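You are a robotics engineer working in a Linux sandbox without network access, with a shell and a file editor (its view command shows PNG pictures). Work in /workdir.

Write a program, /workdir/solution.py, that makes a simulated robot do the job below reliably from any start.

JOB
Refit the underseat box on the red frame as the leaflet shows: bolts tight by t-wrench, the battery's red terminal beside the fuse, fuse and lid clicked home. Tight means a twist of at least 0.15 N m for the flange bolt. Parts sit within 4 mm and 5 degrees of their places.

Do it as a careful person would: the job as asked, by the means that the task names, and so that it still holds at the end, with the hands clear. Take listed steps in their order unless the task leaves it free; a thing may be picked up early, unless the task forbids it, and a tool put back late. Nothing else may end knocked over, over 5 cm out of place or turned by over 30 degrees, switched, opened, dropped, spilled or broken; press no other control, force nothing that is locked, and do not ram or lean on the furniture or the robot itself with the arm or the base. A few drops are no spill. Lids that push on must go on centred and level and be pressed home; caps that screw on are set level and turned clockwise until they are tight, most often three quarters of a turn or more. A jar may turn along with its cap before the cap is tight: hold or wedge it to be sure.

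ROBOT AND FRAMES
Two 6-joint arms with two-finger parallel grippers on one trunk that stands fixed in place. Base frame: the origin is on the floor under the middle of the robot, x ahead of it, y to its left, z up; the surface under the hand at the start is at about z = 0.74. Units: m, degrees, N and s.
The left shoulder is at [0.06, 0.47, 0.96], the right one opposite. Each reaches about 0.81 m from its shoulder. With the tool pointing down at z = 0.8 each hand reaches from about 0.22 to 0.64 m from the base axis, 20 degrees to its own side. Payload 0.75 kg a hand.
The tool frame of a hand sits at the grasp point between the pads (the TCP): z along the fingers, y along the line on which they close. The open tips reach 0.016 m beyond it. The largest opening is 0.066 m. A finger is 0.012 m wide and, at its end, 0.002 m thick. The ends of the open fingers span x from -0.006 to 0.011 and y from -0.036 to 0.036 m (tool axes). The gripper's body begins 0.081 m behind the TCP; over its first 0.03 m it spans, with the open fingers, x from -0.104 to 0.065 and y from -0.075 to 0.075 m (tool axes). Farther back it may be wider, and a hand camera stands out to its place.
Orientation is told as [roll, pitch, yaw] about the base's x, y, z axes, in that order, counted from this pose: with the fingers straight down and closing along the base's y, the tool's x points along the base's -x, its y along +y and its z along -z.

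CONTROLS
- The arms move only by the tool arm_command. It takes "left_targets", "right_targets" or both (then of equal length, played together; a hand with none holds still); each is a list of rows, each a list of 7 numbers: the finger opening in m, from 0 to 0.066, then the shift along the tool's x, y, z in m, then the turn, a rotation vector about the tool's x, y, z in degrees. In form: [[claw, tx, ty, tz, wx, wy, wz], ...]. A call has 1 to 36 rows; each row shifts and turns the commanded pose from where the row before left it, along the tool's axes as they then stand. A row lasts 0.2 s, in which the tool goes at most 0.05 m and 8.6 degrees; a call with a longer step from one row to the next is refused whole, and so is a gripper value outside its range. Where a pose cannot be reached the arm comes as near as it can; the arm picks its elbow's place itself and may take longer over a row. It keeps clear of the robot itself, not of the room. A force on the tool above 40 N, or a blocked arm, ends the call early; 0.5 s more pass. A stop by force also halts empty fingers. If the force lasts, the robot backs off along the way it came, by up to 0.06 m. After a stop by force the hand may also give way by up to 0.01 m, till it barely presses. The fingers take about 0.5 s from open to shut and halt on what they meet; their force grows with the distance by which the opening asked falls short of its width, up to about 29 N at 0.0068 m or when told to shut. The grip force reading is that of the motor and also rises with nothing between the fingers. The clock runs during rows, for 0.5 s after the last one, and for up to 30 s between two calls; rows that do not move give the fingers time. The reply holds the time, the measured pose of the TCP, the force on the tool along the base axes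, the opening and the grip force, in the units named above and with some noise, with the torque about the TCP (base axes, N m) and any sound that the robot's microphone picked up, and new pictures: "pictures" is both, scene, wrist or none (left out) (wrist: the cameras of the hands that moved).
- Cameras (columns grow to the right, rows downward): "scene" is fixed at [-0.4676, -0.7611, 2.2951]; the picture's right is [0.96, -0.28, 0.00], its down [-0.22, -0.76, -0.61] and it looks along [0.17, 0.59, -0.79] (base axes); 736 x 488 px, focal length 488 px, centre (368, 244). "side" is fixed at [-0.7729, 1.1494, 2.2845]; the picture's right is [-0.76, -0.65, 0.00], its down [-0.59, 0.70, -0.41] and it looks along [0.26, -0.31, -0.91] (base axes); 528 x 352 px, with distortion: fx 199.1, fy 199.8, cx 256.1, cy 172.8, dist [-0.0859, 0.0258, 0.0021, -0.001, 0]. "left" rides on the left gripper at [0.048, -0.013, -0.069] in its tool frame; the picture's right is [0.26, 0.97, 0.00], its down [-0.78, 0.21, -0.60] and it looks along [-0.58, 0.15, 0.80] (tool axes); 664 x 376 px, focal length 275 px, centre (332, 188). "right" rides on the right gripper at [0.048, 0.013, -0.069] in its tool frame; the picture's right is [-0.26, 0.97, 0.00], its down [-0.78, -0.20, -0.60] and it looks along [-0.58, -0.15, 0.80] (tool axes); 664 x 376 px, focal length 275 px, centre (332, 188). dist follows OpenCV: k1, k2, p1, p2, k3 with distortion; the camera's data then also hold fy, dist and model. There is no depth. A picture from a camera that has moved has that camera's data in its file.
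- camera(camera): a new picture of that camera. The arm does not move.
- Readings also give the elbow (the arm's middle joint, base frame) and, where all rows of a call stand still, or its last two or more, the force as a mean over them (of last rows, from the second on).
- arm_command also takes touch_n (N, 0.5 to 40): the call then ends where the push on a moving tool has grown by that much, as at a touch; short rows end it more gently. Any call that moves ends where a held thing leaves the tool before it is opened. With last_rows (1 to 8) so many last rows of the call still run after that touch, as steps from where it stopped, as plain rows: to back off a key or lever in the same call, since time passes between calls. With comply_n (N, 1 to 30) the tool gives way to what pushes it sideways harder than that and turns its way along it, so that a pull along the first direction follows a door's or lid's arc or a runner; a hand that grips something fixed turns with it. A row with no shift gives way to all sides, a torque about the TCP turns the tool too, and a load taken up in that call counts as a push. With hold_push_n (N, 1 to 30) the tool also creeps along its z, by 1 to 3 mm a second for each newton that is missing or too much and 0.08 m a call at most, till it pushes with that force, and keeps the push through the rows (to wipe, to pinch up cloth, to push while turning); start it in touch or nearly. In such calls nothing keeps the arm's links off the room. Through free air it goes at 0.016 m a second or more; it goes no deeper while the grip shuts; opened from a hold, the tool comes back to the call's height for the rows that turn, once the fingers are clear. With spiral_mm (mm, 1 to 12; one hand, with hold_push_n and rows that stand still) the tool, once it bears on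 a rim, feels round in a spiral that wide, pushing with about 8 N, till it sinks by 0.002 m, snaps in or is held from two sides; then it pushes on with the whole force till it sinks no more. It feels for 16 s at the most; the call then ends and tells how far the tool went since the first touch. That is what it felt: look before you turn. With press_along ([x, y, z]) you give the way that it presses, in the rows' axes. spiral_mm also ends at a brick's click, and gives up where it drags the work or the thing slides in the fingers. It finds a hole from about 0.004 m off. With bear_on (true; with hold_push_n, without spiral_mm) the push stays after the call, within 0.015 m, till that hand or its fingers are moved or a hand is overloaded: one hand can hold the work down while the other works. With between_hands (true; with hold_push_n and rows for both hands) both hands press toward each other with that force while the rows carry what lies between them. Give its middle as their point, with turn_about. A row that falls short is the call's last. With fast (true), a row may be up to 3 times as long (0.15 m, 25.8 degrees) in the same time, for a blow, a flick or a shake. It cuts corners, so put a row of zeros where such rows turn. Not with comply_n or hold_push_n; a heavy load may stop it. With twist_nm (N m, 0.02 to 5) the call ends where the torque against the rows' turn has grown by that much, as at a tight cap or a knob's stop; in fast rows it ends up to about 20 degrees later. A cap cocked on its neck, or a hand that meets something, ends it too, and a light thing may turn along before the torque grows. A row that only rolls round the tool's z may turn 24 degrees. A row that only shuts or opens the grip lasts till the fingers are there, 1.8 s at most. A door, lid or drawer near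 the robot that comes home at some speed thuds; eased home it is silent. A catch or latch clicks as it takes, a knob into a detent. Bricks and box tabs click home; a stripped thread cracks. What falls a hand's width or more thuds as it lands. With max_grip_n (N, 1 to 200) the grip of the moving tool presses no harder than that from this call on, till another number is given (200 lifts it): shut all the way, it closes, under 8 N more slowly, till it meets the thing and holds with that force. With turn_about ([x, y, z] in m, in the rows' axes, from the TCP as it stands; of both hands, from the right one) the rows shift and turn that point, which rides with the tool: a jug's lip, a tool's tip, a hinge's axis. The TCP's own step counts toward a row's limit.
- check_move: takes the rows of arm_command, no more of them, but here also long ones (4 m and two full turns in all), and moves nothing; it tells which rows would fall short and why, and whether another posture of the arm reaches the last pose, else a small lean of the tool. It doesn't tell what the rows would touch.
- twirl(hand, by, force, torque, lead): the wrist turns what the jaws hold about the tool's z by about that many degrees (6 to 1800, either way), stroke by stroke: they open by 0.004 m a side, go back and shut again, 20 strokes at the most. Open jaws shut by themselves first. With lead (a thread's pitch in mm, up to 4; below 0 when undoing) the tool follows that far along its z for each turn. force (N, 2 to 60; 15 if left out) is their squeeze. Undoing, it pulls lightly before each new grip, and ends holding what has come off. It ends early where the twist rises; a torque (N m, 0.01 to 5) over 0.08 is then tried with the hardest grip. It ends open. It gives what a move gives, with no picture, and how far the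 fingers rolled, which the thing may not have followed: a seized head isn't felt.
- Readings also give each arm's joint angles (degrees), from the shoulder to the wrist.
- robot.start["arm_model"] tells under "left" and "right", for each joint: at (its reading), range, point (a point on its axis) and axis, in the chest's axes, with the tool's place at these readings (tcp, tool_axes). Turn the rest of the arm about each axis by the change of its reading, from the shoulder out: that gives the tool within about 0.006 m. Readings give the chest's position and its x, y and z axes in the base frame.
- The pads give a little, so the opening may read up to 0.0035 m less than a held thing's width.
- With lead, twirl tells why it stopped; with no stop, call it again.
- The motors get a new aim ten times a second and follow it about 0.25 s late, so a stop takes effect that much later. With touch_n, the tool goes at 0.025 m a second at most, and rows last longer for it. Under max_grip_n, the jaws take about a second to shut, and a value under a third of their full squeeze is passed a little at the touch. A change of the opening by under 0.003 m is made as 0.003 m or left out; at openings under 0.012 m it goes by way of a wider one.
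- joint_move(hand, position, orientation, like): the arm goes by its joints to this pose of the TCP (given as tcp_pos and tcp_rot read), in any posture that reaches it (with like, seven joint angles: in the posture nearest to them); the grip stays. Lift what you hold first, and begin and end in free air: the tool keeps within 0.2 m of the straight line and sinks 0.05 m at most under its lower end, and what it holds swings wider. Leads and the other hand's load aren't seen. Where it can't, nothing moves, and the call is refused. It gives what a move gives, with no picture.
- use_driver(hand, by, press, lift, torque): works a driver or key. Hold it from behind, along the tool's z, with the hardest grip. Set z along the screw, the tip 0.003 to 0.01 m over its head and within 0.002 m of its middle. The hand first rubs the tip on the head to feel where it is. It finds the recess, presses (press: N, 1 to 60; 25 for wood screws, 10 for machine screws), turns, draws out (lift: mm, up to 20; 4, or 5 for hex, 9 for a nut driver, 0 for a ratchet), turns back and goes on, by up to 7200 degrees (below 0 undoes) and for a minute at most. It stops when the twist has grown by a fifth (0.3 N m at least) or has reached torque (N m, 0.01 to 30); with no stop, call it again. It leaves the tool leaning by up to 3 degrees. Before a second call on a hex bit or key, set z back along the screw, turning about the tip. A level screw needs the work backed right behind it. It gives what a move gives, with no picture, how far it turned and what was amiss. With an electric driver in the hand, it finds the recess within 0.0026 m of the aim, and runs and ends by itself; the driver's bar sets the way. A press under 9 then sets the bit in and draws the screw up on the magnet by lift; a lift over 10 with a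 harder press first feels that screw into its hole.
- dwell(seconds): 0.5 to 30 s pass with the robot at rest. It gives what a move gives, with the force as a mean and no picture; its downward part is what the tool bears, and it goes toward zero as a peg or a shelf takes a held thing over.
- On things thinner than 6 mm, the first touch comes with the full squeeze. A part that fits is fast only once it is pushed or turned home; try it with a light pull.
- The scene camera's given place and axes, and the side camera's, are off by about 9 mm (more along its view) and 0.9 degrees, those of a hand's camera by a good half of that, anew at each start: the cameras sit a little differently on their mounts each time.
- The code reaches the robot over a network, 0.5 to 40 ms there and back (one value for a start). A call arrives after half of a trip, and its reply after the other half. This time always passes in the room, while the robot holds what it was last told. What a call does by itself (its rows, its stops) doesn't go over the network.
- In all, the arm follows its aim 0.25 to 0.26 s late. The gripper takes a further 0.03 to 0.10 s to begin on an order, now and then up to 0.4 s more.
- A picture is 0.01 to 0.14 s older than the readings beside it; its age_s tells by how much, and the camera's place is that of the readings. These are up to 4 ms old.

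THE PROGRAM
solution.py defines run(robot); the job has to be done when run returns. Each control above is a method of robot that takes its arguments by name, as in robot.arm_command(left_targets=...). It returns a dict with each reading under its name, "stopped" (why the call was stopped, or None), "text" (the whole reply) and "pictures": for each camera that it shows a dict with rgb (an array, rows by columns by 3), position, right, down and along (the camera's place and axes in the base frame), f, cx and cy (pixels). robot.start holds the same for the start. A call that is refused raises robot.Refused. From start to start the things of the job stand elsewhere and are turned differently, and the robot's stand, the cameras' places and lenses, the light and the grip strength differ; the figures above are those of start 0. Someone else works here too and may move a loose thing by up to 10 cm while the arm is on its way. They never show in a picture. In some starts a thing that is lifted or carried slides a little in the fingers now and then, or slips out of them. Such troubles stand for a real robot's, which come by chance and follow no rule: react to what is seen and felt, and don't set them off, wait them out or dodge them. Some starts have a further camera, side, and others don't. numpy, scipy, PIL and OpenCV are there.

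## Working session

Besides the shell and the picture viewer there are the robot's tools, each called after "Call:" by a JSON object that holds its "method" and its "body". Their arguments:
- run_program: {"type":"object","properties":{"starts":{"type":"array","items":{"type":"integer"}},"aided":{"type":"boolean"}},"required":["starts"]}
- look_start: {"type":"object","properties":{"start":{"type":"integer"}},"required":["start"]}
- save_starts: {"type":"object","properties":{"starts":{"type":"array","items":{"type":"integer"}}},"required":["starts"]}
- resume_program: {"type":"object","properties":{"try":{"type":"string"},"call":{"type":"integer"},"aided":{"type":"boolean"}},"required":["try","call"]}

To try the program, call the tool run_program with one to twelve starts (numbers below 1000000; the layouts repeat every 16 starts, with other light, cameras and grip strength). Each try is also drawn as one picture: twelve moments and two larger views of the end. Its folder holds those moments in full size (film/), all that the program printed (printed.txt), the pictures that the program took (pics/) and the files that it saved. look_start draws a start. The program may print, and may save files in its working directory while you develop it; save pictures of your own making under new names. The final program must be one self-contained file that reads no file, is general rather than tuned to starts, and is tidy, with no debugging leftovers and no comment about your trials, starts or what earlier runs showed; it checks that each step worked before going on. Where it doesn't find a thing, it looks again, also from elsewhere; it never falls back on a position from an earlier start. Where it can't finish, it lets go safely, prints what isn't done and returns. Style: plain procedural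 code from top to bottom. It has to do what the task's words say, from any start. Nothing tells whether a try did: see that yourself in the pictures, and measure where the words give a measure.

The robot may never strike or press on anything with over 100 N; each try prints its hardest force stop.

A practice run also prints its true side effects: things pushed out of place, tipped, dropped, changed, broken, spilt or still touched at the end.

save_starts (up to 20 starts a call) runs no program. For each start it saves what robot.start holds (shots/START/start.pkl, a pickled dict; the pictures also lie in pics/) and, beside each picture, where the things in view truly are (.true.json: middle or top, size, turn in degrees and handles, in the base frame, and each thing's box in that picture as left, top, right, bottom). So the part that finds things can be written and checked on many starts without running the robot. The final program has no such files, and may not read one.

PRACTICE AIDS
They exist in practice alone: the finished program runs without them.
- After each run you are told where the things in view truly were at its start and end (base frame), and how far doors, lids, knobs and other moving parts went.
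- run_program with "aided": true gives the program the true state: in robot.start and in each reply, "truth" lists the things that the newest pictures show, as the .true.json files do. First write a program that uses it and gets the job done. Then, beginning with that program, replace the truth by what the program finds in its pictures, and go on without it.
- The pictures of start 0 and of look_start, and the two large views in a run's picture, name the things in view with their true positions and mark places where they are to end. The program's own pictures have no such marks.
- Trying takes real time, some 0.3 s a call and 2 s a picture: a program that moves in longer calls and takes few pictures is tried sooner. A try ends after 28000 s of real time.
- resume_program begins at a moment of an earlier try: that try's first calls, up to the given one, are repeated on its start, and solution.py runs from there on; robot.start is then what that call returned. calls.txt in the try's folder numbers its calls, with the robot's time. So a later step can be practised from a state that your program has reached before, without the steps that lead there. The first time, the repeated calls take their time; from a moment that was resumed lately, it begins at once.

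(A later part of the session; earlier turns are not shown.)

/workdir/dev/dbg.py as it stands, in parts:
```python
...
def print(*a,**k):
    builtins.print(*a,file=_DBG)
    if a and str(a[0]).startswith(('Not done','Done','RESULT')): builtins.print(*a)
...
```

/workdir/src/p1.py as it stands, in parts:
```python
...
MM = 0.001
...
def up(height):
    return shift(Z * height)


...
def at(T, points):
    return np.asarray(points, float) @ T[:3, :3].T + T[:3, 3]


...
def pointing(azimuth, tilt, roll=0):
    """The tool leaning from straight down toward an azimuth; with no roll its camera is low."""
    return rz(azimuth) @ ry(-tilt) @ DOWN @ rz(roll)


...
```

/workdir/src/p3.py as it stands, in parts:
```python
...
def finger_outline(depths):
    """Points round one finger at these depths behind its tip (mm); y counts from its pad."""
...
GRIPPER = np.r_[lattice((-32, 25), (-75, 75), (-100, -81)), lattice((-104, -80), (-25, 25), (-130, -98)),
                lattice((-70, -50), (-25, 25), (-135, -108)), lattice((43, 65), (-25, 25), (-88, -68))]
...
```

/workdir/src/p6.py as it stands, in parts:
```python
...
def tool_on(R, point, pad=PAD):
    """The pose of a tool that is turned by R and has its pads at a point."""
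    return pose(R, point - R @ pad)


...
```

```bash
cd /workdir; grep -vE "settle" runs/034_start0/printed.txt | cut -c1-230 | tail -60; echo; grep -vE "settle" runs/035_start0/printed.txt | cut -c1-230 | tail -34
```

```text
{'name': 'fuse block', 'centre': [0.293, 0.164, 0.748], 'size': [0.016, 0.022, 0.034], 'yaw': 130.0, 'tilt': 87, 'foot_top_z': [0.739, 0.757]}
[('[303.4 149.  746.7] tilt 88.5 az 129.7 yaw 134.1', np.float64(0.3189430510576899)), ('[281.7 175.2 746.9] tilt 88.6 az -50.2 yaw -27.4', np.float64(0.39769608957280966))]
   truth fuse block [0.293, 0.164, 0.748] 130.0 87 {}
   pre fuse [ 0.3  0.1 -0.1] tilt 0.0 az 154.6 yaw 0.0 [-0.163  0.312 -0.033] 0.38175628655160604
fuse [282.6 154.9 746.5] tilt 87.2 az 81.5 yaw 80.8 0.42618702410537107
   truth fuse block [0.285, 0.174, 0.748] -99.0 87 {}
   pre fuse [-2.   2.7  0.1] tilt 0.0 az 34.7 yaw -0.6 [-0.245  0.077 -0.071] 0.44820041834488034
fuse [287.  -11.1 740. ] tilt 1.1 az -138.4 yaw 0.6 0.3465045933399319
   truth fuse block [0.288, -0.009, 0.757] -180.0 0 {}
   pre fuse [0.5 6.5 0.2] tilt 0.0 az -48.5 yaw -1.2 [ 0.541 -0.107  0.009] 0.43106326507780673
   hold fuse [ 1.3 -0.1 -0.6] tilt 0.9 az -124.7 yaw -0.2 0.4167912079818634
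   hold fuse [-0.2  0.1 -0.2] tilt 1.0 az -134.5 yaw 2.8 0.3728422046136374
   enter 0 0 [ 0.7  0.8 11. ] tilt 0.2 az -120.7 yaw -0.0
   enter 1 0 [-0.5 -0.2 10.3] tilt 0.3 az -110.0 yaw -0.3
[68] entered t 790.1 pad [444.3 117.5 852.8] miss [-0.4 -1.   2.3] dq [-0.2 -0.3  0.   0.1  0.   0.2] F [0.6, -1.6, 0.2] M [0.23, 0.1, 0.01] gap 0.021 29.0
    thing [-0.5 -0.2 10.3] tilt 0.3 az -110.0 yaw -0.3
   truth fuse block [0.444, 0.121, 0.842] 87.0 3 {}
[71] d 0 t 791.7 pad [444.7 117.1 846.6] miss [ 0.4 -0.4  4.1] dq [-0.  -0.3 -0.3  0.   0.5 -0.7] F [-0.7, 0.4, 1.2] M [-0.16, 0.05, 0.15] gap 0.021 28.5
    thing [-0.1  0.   4.1] tilt 0.1 az -119.8 yaw 0.7
   truth fuse block [0.444, 0.12, 0.835] 88.0 3 {}
[74] d 4 t 793.1 pad [444.7 117.  845.5] miss [ 0.4 -0.5  7. ] dq [-0.  -0.6 -0.3 -0.   0.6 -0.7] F [-7.6, 6.5, 2.5] M [0.05, 0.22, 0.21] gap 0.021 29.0
    thing [-0.   0.1  3. ] tilt 0.3 az -128.3 yaw 0.7
   truth fuse block [0.444, 0.12, 0.834] 88.0 3 {}
[77] d 8 t 794.4 pad [444.8 116.9 845.3] miss [ 0.5 -0.6 10.8] dq [-0.  -0.8 -0.7 -0.   1.2 -0.7] F [-6.4, 6.5, 8.6] M [0.19, 0.36, 0.24] gap 0.021 28.9
    thing [0.1 0.2 2.8] tilt 0.3 az -128.3 yaw 0.7
   truth fuse block [0.444, 0.12, 0.834] 88.0 3 {}
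   [80 arm_command] heard: snap
[80] d 12 t 795.8 pad [444.6 116.3 844.1] miss [ 0.4 -1.2 13.6] dq [-0.1 -1.1 -0.6  0.   1.3 -0.8] F [-13.3, 12.2, 9.9] M [-0.13, -0.16, 0.15] gap 0.021 28.7
    thing [0.8 0.1 1.6] tilt 0.5 az -124.3 yaw 0.7
   truth fuse block [0.444, 0.12, 0.833] 88.0 3 {}
[83] d 16 t 797.2 pad [444.7 116.2 844. ] miss [ 0.4 -1.3 17.5] dq [-0.  -1.8 -0.3 -0.1  1.1 -0.7] F [-3.2, 3.4, 17.4] M [0.36, 0.39, 0.15] gap 0.021 28.7
    thing [1.  0.3 1.5] tilt 0.9 az -139.0 yaw 0.7
   truth fuse block [0.444, 0.12, 0.833] 88.0 3 {}

   hold lid [ 0.1 -0.2 -0.3] tilt 0.2 az 62.9 yaw -0.0 0.4366592571763749
left [  2.6 -20.9  23.8] tilt 179.8 az 27.1 yaw 90.0
   hold lid [0.4 1.2 0.4] tilt 0.8 az 46.6 yaw 1.0 0.45812505541761017
[37] hover t 859.2 pad [493.7 133.3 878.4] miss [0. 0. 0.] dq [0. 0. 0. 0. 0. 0.] F [-0.3, -0.2, -0.8] M [-0.05, 0.09, 0.02] gap 0.0109 29.1
    thing [ 0.  -0.3 13.2] tilt 0.2 az -163.2 yaw -0.1
   truth battery lid [0.495, 0.157, 0.877] -91.0 1 {}
[40] d -8 t 860.6 pad [494.1 133.2 872.8] miss [ 0.1 -0.  -0.3] dq [-0.  -0.1  0.3  0.1 -0.3 -0.2] F [6.9, -5.4, 0.5] M [0.13, 0.12, 0.02] gap 0.0109 29.5
    thing [0.  0.1 7.7] tilt 0.2 az -102.2 yaw 0.1
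   truth battery lid [0.496, 0.157, 0.871] -91.0 1 {}
[43] d -4 t 862.0 pad [494.6 133.  869.1] miss [ 0.6 -0.2 -0. ] dq [ 0.  -0.   0.1 -0.  -0.2 -0.2] F [-4.2, 4.0, -1.8] M [-0.11, -0.02, 0.01] gap 0.0109 29.0
    thing [0.3 0.5 3.9] tilt 0.2 az -134.1 yaw 0.3
   truth battery lid [0.496, 0.157, 0.867] -91.0 1 {}
[46] d 0 t 863.3 pad [494.6 132.2 867.7] miss [ 0.6 -1.   2.5] dq [-0.1 -0.1 -0.3  0.1  0.1 -0.1] F [-1.6, 0.8, 0.8] M [0.12, 0.28, 0.0] gap 0.0109 29.3
    thing [1.  0.6 2.5] tilt 0.3 az -113.2 yaw 0.0
   truth battery lid [0.496, 0.157, 0.865] -91.0 1 {}
   [49 arm_command] heard: snap
[49] d 4 t 864.7 pad [494.7 132.4 865.1] miss [ 0.7 -0.9  4. ] dq [ 0.  -0.3 -0.2 -0.1  0.1 -0.2] F [3.9, -3.4, 3.3] M [-0.15, -0.38, 0.01] gap 0.0112 29.4
    thing [ 1.   0.7 -0.1] tilt 0.4 az -141.7 yaw 0.2
   truth battery lid [0.496, 0.157, 0.864] -91.0 0 {}
[52] d 8 t 866.1 pad [494.7 132.3 865.1] miss [ 0.7 -0.9  7.9] dq [-0.  -0.8 -0.  -0.   0.1 -0.3] F [3.8, -3.8, 7.2] M [0.4, 0.38, 0.03] gap 0.0112 29.4
    thing [ 1.   0.7 -0.2] tilt 0.7 az -128.2 yaw 0.2
   truth battery lid [0.496, 0.157, 0.864] -91.0 0 {}
[55] d 12 t 867.6 pad [494.9 132.4 864.9] miss [ 0.9 -0.9 11.8] dq [-0.1 -0.9 -0.6  0.1  0.8 -0.3] F [1.4, -1.3, 13.8] M [0.42, 0.37, 0.05] gap 0.0112 29.0
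    thing [ 1.   0.9 -0.3] tilt 0.7 az -121.3 yaw 0.2
   truth battery lid [0.496, 0.157, 0.864] -91.0 0 {}
[58] d 16 t 869.0 pad [495.  132.3 864.9] miss [ 1.  -0.9 15.7] dq [-0.  -1.4 -0.5  0.   0.9 -0.3] F [-3.0, 3.4, 15.4] M [0.17, -0.18, 0.02] gap 0.0112 29.0
    thing [ 1.   1.1 -0.4] tilt 0.9 az -125.8 yaw 0.2
   truth battery lid [0.496, 0.157, 0.864] -91.0 0 {}
[61] d 20 t 870.4 pad [495.1 132.3 864.9] miss [ 1.  -0.9 19.7] dq [-0.1 -1.8 -0.6  0.2  1.2 -0.5] F [-0.7, 0.7, 18.3] M [0.26, 0.45, 0.04] gap 0.0112 28.9
    thing [ 1.   1.1 -0.4] tilt 1.1 az -119.9 yaw 0.4
   truth battery lid [0.496, 0.157, 0.864] -91.0 0 {}
[64] d 24 t 871.8 pad [495.2 132.2 864.2] miss [ 1.2 -1.1 23.1] dq [-0.1 -2.2 -0.4  0.2  1.2 -0.2] F [-10.0, 7.1, 20.1] M [-0.06, -0.28, 0.06] gap 0.0112 29.1
    thing [ 1.2  1.4 -1.2] tilt 1.4 az -120.8 yaw 0.1
   truth battery lid [0.496, 0.157, 0.864] -91.0 0 {}
```

```bash
cd /workdir; grep -vE "settle" runs/023_start0/printed.txt | cut -c1-230 | tail -40; echo;  cut -c1-260 runs/024_start0/printed.txt | grep turn | head -18; cut -c1-260 runs/026_start0/printed.txt | tail -34
```

```text
[-56.416  15.427 123.683 -70.509 -74.243  39.382]
[14] hover t 296.8 pad [451.5 224.2 978.9] miss [0. 0. 0.] dq [0. 0. 0. 0. 0. 0.] F [-0.2, -0.8, -3.9] M [-0.02, -0.2, 0.29] gap 0.008 28.7
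   tip [ 0.5 -0.8  4.7]
        flange bolt [0.445, 0.232, 0.867] 12.0 0 [0.858, 0.877]
        short t-wrench [0.444, 0.227, 0.963] -57.0 3 [0.878, 1.048]
[17] touch t 298.6 pad [453.2 228.7 974.6] miss [ 0.5 -0.9  4.4] dq [ 0.  -0.1 -0.1  0.7 -0.6  0.2] F [0.5, 0.7, -0.8] M [0.06, -0.15, -0.02] gap 0.008 28.6
   tip [ 2.  -0.3  0.3]
        flange bolt [0.445, 0.232, 0.867] 12.0 0 [0.858, 0.877]
        short t-wrench [0.446, 0.231, 0.959] -55.0 1 [0.876, 1.042]
[20] a -5 t 300.2 pad [453.3 227.6 970. ] miss [ 0.8 -0.   3.8] dq [ 0.1 -0.1 -0.2  0.3 -0.5  0.1] F [2.8, -4.5, -2.2] M [0.02, -0.03, 0.14] gap 0.0066 29.2
   tip [ 2.1 -0.1 -4.3]
        flange bolt [0.445, 0.232, 0.867] 0.0 0 [0.858, 0.877]
        short t-wrench [0.444, 0.231, 0.955] -66.0 1 [0.872, 1.037]
[23] a -20 t 301.8 pad [452.8 225.4 968.4] miss [ 1.  -0.5  2.2] dq [-0.1  0.1 -0.3 -0.1 -0.5  0.3] F [2.0, -2.5, -4.4] M [-0.05, -0.17, 0.17] gap 0.0066 28.6
   tip [ 2.  -0.6 -5.9]
        flange bolt [0.445, 0.232, 0.867] -15.0 0 [0.858, 0.877]
        short t-wrench [0.444, 0.232, 0.953] -81.0 1 [0.87, 1.036]
[26] a -35 t 303.4 pad [452.2 224.3 968.2] miss [ 1.4 -0.   2. ] dq [-0.   0.1 -0.2 -0.3 -0.3 -0.2] F [1.8, -1.6, 0.6] M [0.11, 0.24, 0.09] gap 0.0066 29.0
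   tip [ 1.8 -1.  -6.1]
        flange bolt [0.445, 0.232, 0.867] -29.0 0 [0.858, 0.877]
        short t-wrench [0.444, 0.232, 0.953] -95.0 1 [0.87, 1.036]
[29] a -50 t 305.0 pad [449.1 224.2 968.1] miss [-0.2  1.1  1.9] dq [-0.2 -0.1  0.3 -1.  -0.6  0.5] F [-3.5, 0.1, -1.5] M [-0.03, -0.05, 0.09] gap 0.0066 28.7
   tip [ 0.4  0.2 -6.2]
        flange bolt [0.445, 0.232, 0.867] -45.0 0 [0.858, 0.877]
        short t-wrench [0.443, 0.234, 0.953] -109.0 2 [0.869, 1.036]
[32] a -65 t 306.6 pad [448.5 223.4 967.3] miss [1.1 1.2 1.1] dq [ 0.   0.2  0.2 -1.  -0.6  0.1] F [-0.9, -0.4, -3.2] M [-0.28, -0.11, -0.02] gap 0.0063 29.2
   tip [ 0.6 -0.4 -7. ]
        flange bolt [0.445, 0.232, 0.867] -60.0 0 [0.858, 0.877]
        short t-wrench [0.444, 0.235, 0.952] -124.0 2 [0.867, 1.036]
[35] a -80 t 308.2 pad [446.3 222.5 966.8] miss [0.8 0.5 0.6] dq [ 0.   0.1  0.3 -0.8 -0.2  0.1] F [-4.9, 0.5, -1.0] M [0.25, 0.01, 0.26] gap 0.0063 29.4
   tip [ 0.2 -0.4 -7.5]
        flange bolt [0.445, 0.232, 0.867] -74.0 0 [0.858, 0.876]
        short t-wrench [0.445, 0.235, 0.952] -139.0 2 [0.868, 1.036]

[14] turn 0 t 326 tip [ 0.7  0.1 -1.3] F [-2.0, 0.1, 0.2] M [0.07, -0.07, 0.04] gap 0.0066 ([0.444, 0.234, 0.951], 115.0, 2)
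[26] turn 1 t 342 tip [ 0.6 -1.  -0.4] F [-0.9, 0.9, -0.3] M [-0.33, -0.05, -0.11] gap 0.0063 ([0.444, 0.234, 0.951], 7.0, 2)
[38] turn 2 t 358 tip [ 0.7 -1.6  0.6] F [-2.6, 0.0, 0.3] M [-0.15, -0.02, 0.08] gap 0.0066 ([0.444, 0.233, 0.951], -103.0, 1)
[45] turn 3 t 373 tip [ 0.6 -1.7 -0.3] F [-3.1, -0.3, -0.4] M [-0.17, -0.06, 0.01] gap 0.0063 ([0.444, 0.233, 0.95], 145.0, 1)
[52] turn 4 t 391 tip [ 0.5 -1.7  0.2] F [-5.0, 0.6, 0.2] M [-0.3, -0.07, -0.04] gap 0.0066 ([0.444, 0.232, 0.95], 32.0, 1)
[59] turn 5 t 407 tip [ 0.7 -2.  -0.3] F [-3.4, -0.9, -0.6] M [0.0, 0.01, 0.26] gap 0.0066 ([0.444, 0.232, 0.95], -77.0, 1)
[66] turn 6 t 419 tip [ 0.4 -2.9  0.5] F [-3.9, -0.9, 0.4] M [0.06, -0.02, 0.3] gap 0.0066 ([0.444, 0.232, 0.949], 176.0, 0)
[73] turn 7 t 436 tip [ 0.4 -2.1 -0.5] F [-2.5, 0.5, -0.9] M [-0.16, -0.05, 0.04] gap 0.0066 ([0.444, 0.232, 0.949], 63.0, 1)
[80] turn 8 t 452 tip [ 0.4 -2.9  1.4] F [-2.2, -0.1, -0.2] M [-0.25, -0.04, -0.02] gap 0.0066 ([0.444, 0.232, 0.949], -47.0, 0)
[87] turn 9 t 469 tip [ 0.6 -3.1  0.7] F [-4.3, -1.8, 0.7] M [0.07, 0.04, 0.26] gap 0.0066 ([0.445, 0.232, 0.948], -160.0, 0)
[94] turn 10 t 486 tip [ 0.5 -2.2  0.5] F [-6.4, -0.2, -0.5] M [-0.08, 0.03, 0.1] gap 0.0066 ([0.445, 0.232, 0.948], 92.0, 0)
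[101] turn 11 t 503 tip [ 0.8 -1.5  0.1] F [-3.5, -0.5, -1.1] M [0.24, 0.02, 0.31] gap 0.0063 ([0.444, 0.233, 0.948], -19.0, 1)
[108] turn 12 t 519 tip [ 0.4 -2.4  0.8] F [-2.8, -0.2, 0.4] M [-0.06, 0.0, 0.17] gap 0.0066 ([0.444, 0.232, 0.948], -130.0, 1)
[115] turn 13 t 536 tip [ 0.4 -2.8  0.8] F [-5.9, -1.7, -0.8] M [-0.02, -0.08, 0.15] gap 0.0056 ([0.444, 0.236, 0.948], -156.0, 3)
[122] turn 14 t 551 tip [ 0.4 -3.7  0. ] F [-5.9, -1.7, 0.7] M [0.12, -0.05, 0.32] gap 0.0053 ([0.444, 0.236, 0.948], -156.0, 3)
[129] turn 15 t 568 tip [ 0.5 -4.3  1.2] F [-2.5, -1.1, -0.1] M [-0.3, -0.04, -0.16] gap 0.0056 ([0.444, 0.236, 0.948], -158.0, 3)
[136] turn 16 t 584 tip [ 0.3 -4.3  1. ] F [-4.0, -2.7, 0.9] M [-0.24, -0.08, 0.07] gap 0.0056 ([0.444, 0.235, 0.948], -159.0, 3)
[143] turn 17 t 600 tip [ 0.2 -3.6  0.9] F [-3.3, -2.5, 0.0] M [0.1, -0.08, 0.36] gap 0.0056 ([0.444, 0.236, 0.948], -159.0, 3)
[10] wide t 543 az -29.9 tip [ 0.4 -1.4  1.3] F [2.1, -0.2, -1.8] M [0.09, 0.08, -0.07] gap 0.0655 ([0.445, 0.232, 0.948], -156.0, 0)
[13] wide t 546 az 26.0 tip [-0.5  0.3  2.8] F [-3.2, 6.2, 1.8] M [-0.11, 0.22, -0.2] gap 0.0655 ([0.445, 0.232, 0.948], -156.0, 0)
[19] high t 551 az 26.0 tip [ 0.  -0.2 -0.9] F [-0.3, 1.5, -1.3] M [-0.02, 0.14, -0.22] gap 0.0655 ([0.445, 0.232, 0.948], -156.0, 0)
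[22] shut t 553 az 26.1 tip [-0.3 -0.1 -0.9] F [-0.5, 1.2, -0.4] M [0.07, -0.09, -0.05] gap 0.0088 ([0.445, 0.232, 0.947], -154.0, 0)
[24] lever 24 t 553 az 24.5 tip [ 0.6 -0.7 -0.9] F [4.6, -9.1, 0.6] M [0.04, -0.13, 0.31] gap 0.0088 ([0.445, 0.231, 0.947], -155.0, 0)
[26] lever 22 t 554 az 22.5 tip [ 0.3 -1.  -0.7] F [3.9, -9.5, 0.5] M [0.09, -0.15, 0.3] gap 0.0088 ([0.445, 0.231, 0.948], -157.0, 0)
[28] lever 20 t 555 az 20.5 tip [ 0.2 -1.4 -0.7] F [2.9, -8.5, -0.4] M [0.01, -0.09, 0.39] gap 0.0088 ([0.445, 0.232, 0.947], -159.0, 0)
[31] lever 18 t 556 az 18.9 tip [ 0.4 -1.1 -0.8] F [4.1, -8.5, 0.6] M [0.01, -0.1, 0.45] gap 0.0088 ([0.445, 0.232, 0.947], -160.0, 0)
[33] lever 16 t 556 az 16.7 tip [ 0.9 -1.  -0.6] F [3.1, -8.5, 0.1] M [-0.01, -0.07, 0.41] gap 0.0088 ([0.445, 0.232, 0.947], -162.0, 0)
[35] lever 14 t 557 az 14.6 tip [ 0.3 -0.9 -0.9] F [2.8, -8.4, -0.3] M [-0.03, -0.07, 0.51] gap 0.0088 ([0.445, 0.232, 0.947], -164.0, 0)
[37] lever 12 t 558 az 12.6 tip [ 1.  -0.6 -0.9] F [1.7, -7.4, 0.6] M [-0.01, -0.08, 0.53] gap 0.0088 ([0.445, 0.232, 0.947], -166.0, 0)
[39] lever 10 t 559 az 10.5 tip [ 1.  -1.4 -0.5] F [2.2, -7.7, -0.2] M [-0.04, -0.09, 0.55] gap 0.0088 ([0.445, 0.232, 0.947], -167.0, 0)
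[42] lever 8 t 560 az 8.4 tip [ 1.  -1.1 -0.9] F [2.6, -7.8, 0.3] M [-0.03, -0.16, 0.5] gap 0.0088 ([0.445, 0.232, 0.947], -169.0, 0)
[44] lever 6 t 561 az 6.7 tip [ 0.9 -1.2 -0.9] F [1.5, -7.3, -0.6] M [0.03, -0.25, 0.54] gap 0.0091 ([0.445, 0.232, 0.947], -170.0, 0)
[46] lever 4 t 561 az 4.5 tip [ 0.3 -0.6 -0.8] F [2.8, -8.3, -0.4] M [-0.07, -0.12, 0.57] gap 0.0091 ([0.445, 0.232, 0.947], -172.0, 0)
[48] lever 2 t 562 az 2.5 tip [ 0.9 -1.2 -0.9] F [0.3, -7.2, 0.2] M [-0.04, -0.12, 0.59] gap 0.0091 ([0.445, 0.232, 0.947], -174.0, 0)
[50] lever 0 t 563 az 0.7 tip [ 0.8 -1.2 -0.8] F [1.8, -7.8, 0.4] M [-0.04, -0.21, 0.58] gap 0.0091 ([0.445, 0.232, 0.947], -176.0, 0)
[53] lever -2 t 564 az -1.7 tip [ 1.5 -1.9 -0.8] F [0.1, -6.7, -0.6] M [-0.03, -0.17, 0.66] gap 0.0091 ([0.445, 0.232, 0.947], -177.0, 0)
[55] lever -4 t 564 az -3.4 tip [ 1.1 -1.6 -0.9] F [1.5, -8.0, 0.2] M [-0.05, -0.25, 0.6] gap 0.0095 ([0.445, 0.232, 0.947], -179.0, 0)
[57] lever -6 t 565 az -5.4 tip [ 0.9 -2.1 -1. ] F [1.5, -7.0, -0.4] M [-0.07, -0.26, 0.7] gap 0.0095 ([0.445, 0.232, 0.947], -179.0, 0)
[59] lever -8 t 566 az -7.3 tip [ 0.8 -2.  -0.8] F [2.0, -7.1, 0.7] M [-0.09, -0.2, 0.68] gap 0.0095 ([0.445, 0.232, 0.947], 179.0, 0)
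[61] lever -10 t 567 az -9.6 tip [ 1.  -3.  -0.8] F [-0.1, -7.0, -0.4] M [-0.07, -0.09, 0.71] gap 0.0095 ([0.445, 0.232, 0.947], 176.0, 0)
[64] lever -12 t 568 az -11.6 tip [ 1.7 -3.5 -0.6] F [0.2, -5.9, 0.5] M [-0.13, -0.04, 0.73] gap 0.0095 ([0.446, 0.232, 0.947], 174.0, 0)
[66] lever -14 t 568 az -13.6 tip [ 1.1 -2.2 -0.7] F [1.6, -6.1, 0.5] M [-0.04, 0.03, 0.62] gap 0.0095 ([0.446, 0.232, 0.947], 173.0, 0)
[68] lever -16 t 569 az -15.7 tip [ 1.6 -3.3 -0.8] F [-0.6, -4.7, 0.4] M [-0.16, 0.0, 0.78] gap 0.0095 ([0.446, 0.232, 0.947], 170.0, 1)
[70] lever -18 t 570 az -17.5 tip [ 1.5 -2.9 -0.6] F [1.6, -6.4, -0.5] M [-0.15, -0.2, 0.79] gap 0.0095 ([0.446, 0.232, 0.947], 169.0, 0)
[72] lever -20 t 571 az -19.7 tip [ 1.  -1.9 -0.9] F [0.6, -6.0, 0.2] M [-0.2, -0.31, 0.83] gap 0.0095 ([0.446, 0.232, 0.947], 166.0, 1)
[75] lever -22 t 571 az -21.8 tip [ 0.4 -1.6 -1.6] F [2.0, -5.7, 0.5] M [-0.19, -0.26, 0.81] gap 0.0095 ([0.446, 0.232, 0.947], 164.0, 1)
[77] lever -24 t 572 az -23.6 tip [ 0.9 -2.7 -0.9] F [-0.4, -5.4, 0.1] M [-0.11, -0.02, 0.84] gap 0.0095 ([0.446, 0.232, 0.947], 163.0, 1)
[79] lever -26 t 573 az -25.6 tip [ 0.5 -2.8 -1.3] F [2.3, -5.7, -0.7] M [-0.26, -0.35, 0.79] gap 0.0095 ([0.446, 0.232, 0.947], 161.0, 1)
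[81] lever -28 t 574 az -27.6 tip [ 1.  -2.8 -0.7] F [0.3, -4.8, -0.1] M [-0.12, 0.0, 0.84] gap 0.0095 ([0.446, 0.232, 0.947], 158.0, 1)
[83] lever -30 t 574 az -29.7 tip [ 0.8 -2.9 -0.9] F [-0.9, -3.8, 0.4] M [-0.14, -0.01, 0.87] gap 0.0095 ([0.446, 0.232, 0.947], 157.0, 1)
[85] ease t 576 az -29.7 tip [ 0.8 -3.  -0.7] F [-6.0, 2.0, 1.4] M [0.09, 0.14, 0.49] gap 0.0095 ([0.446, 0.232, 0.947], 156.0, 1)
[88] open t 578 az -29.7 tip [ 0.9 -2.8 -0.8] F [-0.5, 0.6, -0.6] M [-0.13, -0.13, 0.08] gap 0.0661 ([0.445, 0.232, 0.948], 159.0, 0)
```

```bash
cd /workdir; export OMP_NUM_THREADS=1; cat > tmp/t40.py <<'E'
exec(open('/workdir/dev/off.py').read())
def dense(gap):
    f=finger_outline(np.arange(0,97,2.0));f=f.reshape(-1,3,2,3)
    pts=[]
    for row in f:
        x=np.linspace(row[0,0,0],row[2,0,0],12);y=np.linspace(0,row[0,1,1],5)
        pts+=[(a,b,row[0,0,2]) for a in x for b in y]
    f=np.array(pts)+Y*gap/2
    return np.r_[f,f*[1,-1,1],GRIPPER]
from scipy.spatial import cKDTree
def beside(az,hgt,depth=0.0047): return tool_on(pointing(az,90),Z*hgt,np.array([0.0027,0,depth]))
for hl,hr in((112,88),(114,82)):
  for ang in(90,110,130,150,180):
    out=[]
    for gl,gr in((0.024,0.008),(0.008,0.024),(0.04,0.008),(0.008,0.04)):
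        out.append(min(cKDTree(at(beside(-ang/2,hl*MM)@up(-a),dense(gl))).query(at(beside(ang/2,hr*MM)@up(-b),dense(gr)))[0].min() for a,b in((0,0),(0.02*(gl>gr),0.02*(gr>gl))))*1000)
    print(hl,hr,ang,np.round(out,1))
E
python tmp/t40.py; cat dev/e8.py | head -40; ls dev; grep -l "0.012" dev/e*.py
```

```text
112 88 90 [0.4 0.7 0.4 0.4]
112 88 110 [0.8 0.9 0.5 0.6]
112 88 130 [2.6 4.2 0.5 3.2]
112 88 150 [4.  6.4 2.4 6.2]
112 88 180 [6.1 8.1 7.  9.9]
114 82 90 [1.1 1.  0.7 0.9]
114 82 110 [5.8 7.1 3.  5.6]
114 82 130 [ 9.6 11.3  7.3 10.7]
114 82 150 [11.2 13.7  9.6 13.8]
114 82 180 [13.4 14.6 13.6 17.3]
def run(robot):
    init(robot);cal0()
    try:
        for h in HANDS: resync(h)
        go('right',pose(DOWN,[0.35,-0.35,1.05]),gap=0.066)
        for eye,t in (([0.33,-0.3,1.12],[0.45,-0.62,1.0]),([0.5,-0.3,1.1],[0.45,-0.62,0.95]),([0.36,-0.25,1.05],[0.3,-0.62,0.95])):
            try: go('right',look('right',eye,t,-15,(332,150)));snap('right')
            except RuntimeError as e: print(e)
        go('right',pose(DOWN,[0.35,-0.35,1.05]))
        P=np.array([0.40,-0.05,1.0])
        for yaw in(0,90):
            go('right',pose(rz(yaw)@DOWN,P),gap=0.02);snap('right')
            for eye,t in(([0.40,0.13,1.0],[0,0,0.0]),([0.40,0.25,1.08],[0,0,0.08]),([0.33,0.3,1.15],[-0.05,-0.05,0.2])):
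                try: go('left',look('left',eye,P+t,15,(345,150)));snap('left')
                except RuntimeError as e: print(e)
    finally: dump()
ba0.py
ba1.py
base0.py
bx.py
c0.py
c1.py
cal0.py
cv.py
dbg.py
e1.py
e10.py
e11.py
e12.py
e13.py
e14.py
e15.py
e16.py
e17.py
e18.py
e19.py
e2.py
e20.py
e21.py
e22.py
e23.py
e24.py
e25.py
e26.py
e3.py
e4.py
e5.py
e6.py
e7.py
e8.py
e9.py
edgefit.py
fit0.py
k2.py
k3.py
kba.py
kin.py
lay.py
ld.py
mk.sh
mont.py
mot0.py
mot1.py
off.py
old_p6.py
ortho.py
sh.py
sub.py
sv.py
truth.py
w0.py
w1.py
dev/e1.py
dev/e13.py
dev/e2.py
dev/e21.py
dev/e6.py
```

```bash
cd /workdir; tail -32 runs/015_start0/solution.py | cut -c1-220; grep -v settle runs/015_start0/printed.txt | cut -c1-200 | tail -30; cat dev/e21.py | cut -c1-200 | tail -20
```

```text
    return frame(z,n*flip,rim-u*(depth-0.016*np.cos(np.radians(lean))))
B0=pose(rz(-29.2),[0.5469,-0.3218,0.74])
B1=pose(rz(-90),[0.4938,0.0475,0.753])
def run(robot):
    init(robot);cal0()
    try:
        for h in HANDS: resync(h)
        h='right'
        G=wall_grip(0.02,20,1)
        go(h,shift([0,0,0.07])@B0@G,gap=0.03);learn(h,0.3)
        go('left',look('left',[0.42,0.36,1.03],[0.5,0.15,0.86]))
        snap('left')
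        line(h,B0@G);show('at',h)
        grip(h,0,2);show('shut',h)
        ARM[h]['load']=0.5;ARM[h]['com']=at(inv(G),[-0.01,0,0.04])
        p=G[:3,3];G=shift(p)@pose(rot(X,4),[0,0,0])@shift(-p)@G
        line(h,shift([0,0,0.03])@B0@G,step=0.005);show('lift',h);tell('box')
        line(h,shift([0,0,0.15])@B0@G);show('up',h);snap(h);tell('box')
        line(h,shift([0,0,0.135])@B1@G,step=0.025,turn=5);show('over',h);snap('left');tell('box')
        for z in(0.1,0.07,0.04,0.025,0.015,0.008):
            line(h,shift([0,0,z])@B1@G,step=0.008);show('z%g'%z,h);snap('left');tell('box')
        snap(h)
        ARM[h]['load']=0
        ARM[h]['q']=joints(h)
        follow(h,[ARM[h]['q']],gap=0.012);show('open',h);snap('left');tell('box');snap(h)
        line(h,shift([0,0,0.06])@here(h),gap=0.012);snap('left');tell('box')
        go(h,look(h,[0.42,-0.2,1.0],[0.49,-0.13,0.86]),gap=0.066);snap(h)
        for y,h in((-0.134,'right'),(0.229,'left')):
            for x in((0.408,0.578) if y<0 else (0.445,0.545)):
                d=unit([x-0.06,y-SH[h][1],0])
                go(h,look(h,np.array([x,y,0.98])-d*0.06,[x,y,0.86]));snap(h)
    finally: dump()
z0.025 t 29.6 tcp [394.7  29.1 877.4] miss [1.5 1.7 2.9] dq [ 0.24  0.01 -0.52 -1.02  0.07  1.35] F [-5.4, -6.5, -4.5] M [0.38, 0.36, -0.2] gap 0.0035 28.8
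   [20 camera] taken
   truth underseat box [0.498, 0.047, 0.83] -90.0 6 [0.756, 0.905]
z0.015 t 31.0 tcp [393.8  28.9 866.9] miss [0.6 1.5 2.4] dq [ 0.33 -0.07 -0.28 -1.16 -0.07  1.3 ] F [-8.2, -12.0, -5.3] M [0.47, 0.29, -0.21] gap 0.0032 28.9
   [22 camera] taken
   truth underseat box [0.498, 0.048, 0.823] -90.0 4 [0.752, 0.893]
z0.008 t 32.1 tcp [393.7  29.5 859.5] miss [0.5 2.1 2.1] dq [ 0.31  0.03 -0.4  -0.95 -0.03  1.3 ] F [-1.3, 0.8, -3.6] M [-0.27, 0.52, -0.23] gap 0.0032 29.2
   [24 camera] taken
   truth underseat box [0.498, 0.049, 0.816] -90.0 3 [0.752, 0.88]
   [25 camera] taken
open t 33.3 tcp [396.6  28.8 860.7] miss [ 2.9 -0.7  1.2] dq [-0.22 -0.06 -0.04 -0.18 -0.24 -0.42] F [1.3, 2.0, -4.0] M [0.24, -0.26, 0.07] gap 0.0119 0.1
   [27 camera] taken
   truth underseat box [0.496, 0.049, 0.81] -90.0 0 [0.754, 0.866]
   [28 camera] taken
   [30 camera] taken
   truth underseat box [0.496, 0.05, 0.809] -90.0 0 [0.754, 0.864]
   [32 camera] taken
   [34 camera] taken
Traceback (most recent call last):
  File "solution.py", line 248, in run
    go(h,look(h,np.array([x,y,0.98])-d*0.06,[x,y,0.86]));snap(h)
    ~~^^^^^^^^^^^^^^^^^^^^^^^^^^^^^^^^^^^^^^^^^^^^^^^^^^
  File "solution.py", line 173, in go
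    if q is None: raise RuntimeError('unreachable %s %s'%(h,T[:3,3]))
                  ^^^^^^^^^^^^^^^^^^^^^^^^^^^^^^^^^^^^^^^^^^^^^^^^^^^
RuntimeError: unreachable right [ 0.57191663 -0.13513113  0.91604277]
        T=lowered(tool_on(facing(-Z,F[:3,1]),at(F,[0,0,0.019])),0.742)
        if solve(h,T) is None: T=T@pose(rz(180))
        print('gap',pinch(h,T,0.034));I=inv(here(h))@F;line(h,up(0.04)@T);st('up','fuse')
        S=pose(rz(100-13.7)@F[:3,:3],[0.305,0.02,F[2,3]]);T=S@inv(I)
        travel(h,solve(h,up(0.03)@T));line(h,T,step=0.005);grip(h,0.034);line(h,up(0.04)@T,step=0.01);st('laid','fuse')
        F,s=refine([PICS[-1]],FUSE,S,[2,2,0.5,1,1,4]);print(desc(F),s)
        T=tool_on(pointing(bearing(-F[:3,2]),47,0),at(F,[0,0,0.028]));q=solve(h,T);print(q,clearance(h,q,0.034,tips=0.005))
        print('gap',pinch(h,T,0.034));I=inv(here(h))@F;line(h,up(0.04)@T);st('up','fuse')
        v=PICS[-1];F,s=refine([v],FUSE,v['tool']@I,[1,1,1,3,3,3]);print(desc(inv(I)@inv(v['tool'])@F),s)
        hold(h,at(I,lattice((-7,7),(-10,10),(0,34))))
        for yaw in(0,180):
            P=BX@pose(rz(yaw),SOCKET*MM);T=P@inv(I);q=solve(h,T);print(yaw,desc(T),q)
            if q is not None and T[1,2]<0: break
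        print([round(1000*clearance(h,solve(h,up(-d)@T),0.026,('load',)),1) for d in(0,0.005,0.01,0.015,0.02)])
        travel(h,solve(h,up(0.045)@T));look('right',P[:3,3]+0.02*Z,0.17,1,tilts=(30,45),skip=('box',))
        line(h,up(0.004)@T,step=0.008);learn(h);settle(h,up(0.003)@T,I[:3,3],0.0005);st('hover','fuse');snap('right')
        line(h,up(-0.005)@T,step=0.003);st('in5','fuse');snap('right')
        line(h,up(-0.012)@T,step=0.003);st('in12','fuse');snap('right')
        hold(h);grip(h,0.027);st('open','fuse');line(h,up(0.04)@goal(h),step=0.008);st('out','fuse');snap('right')
    finally: dump()
```

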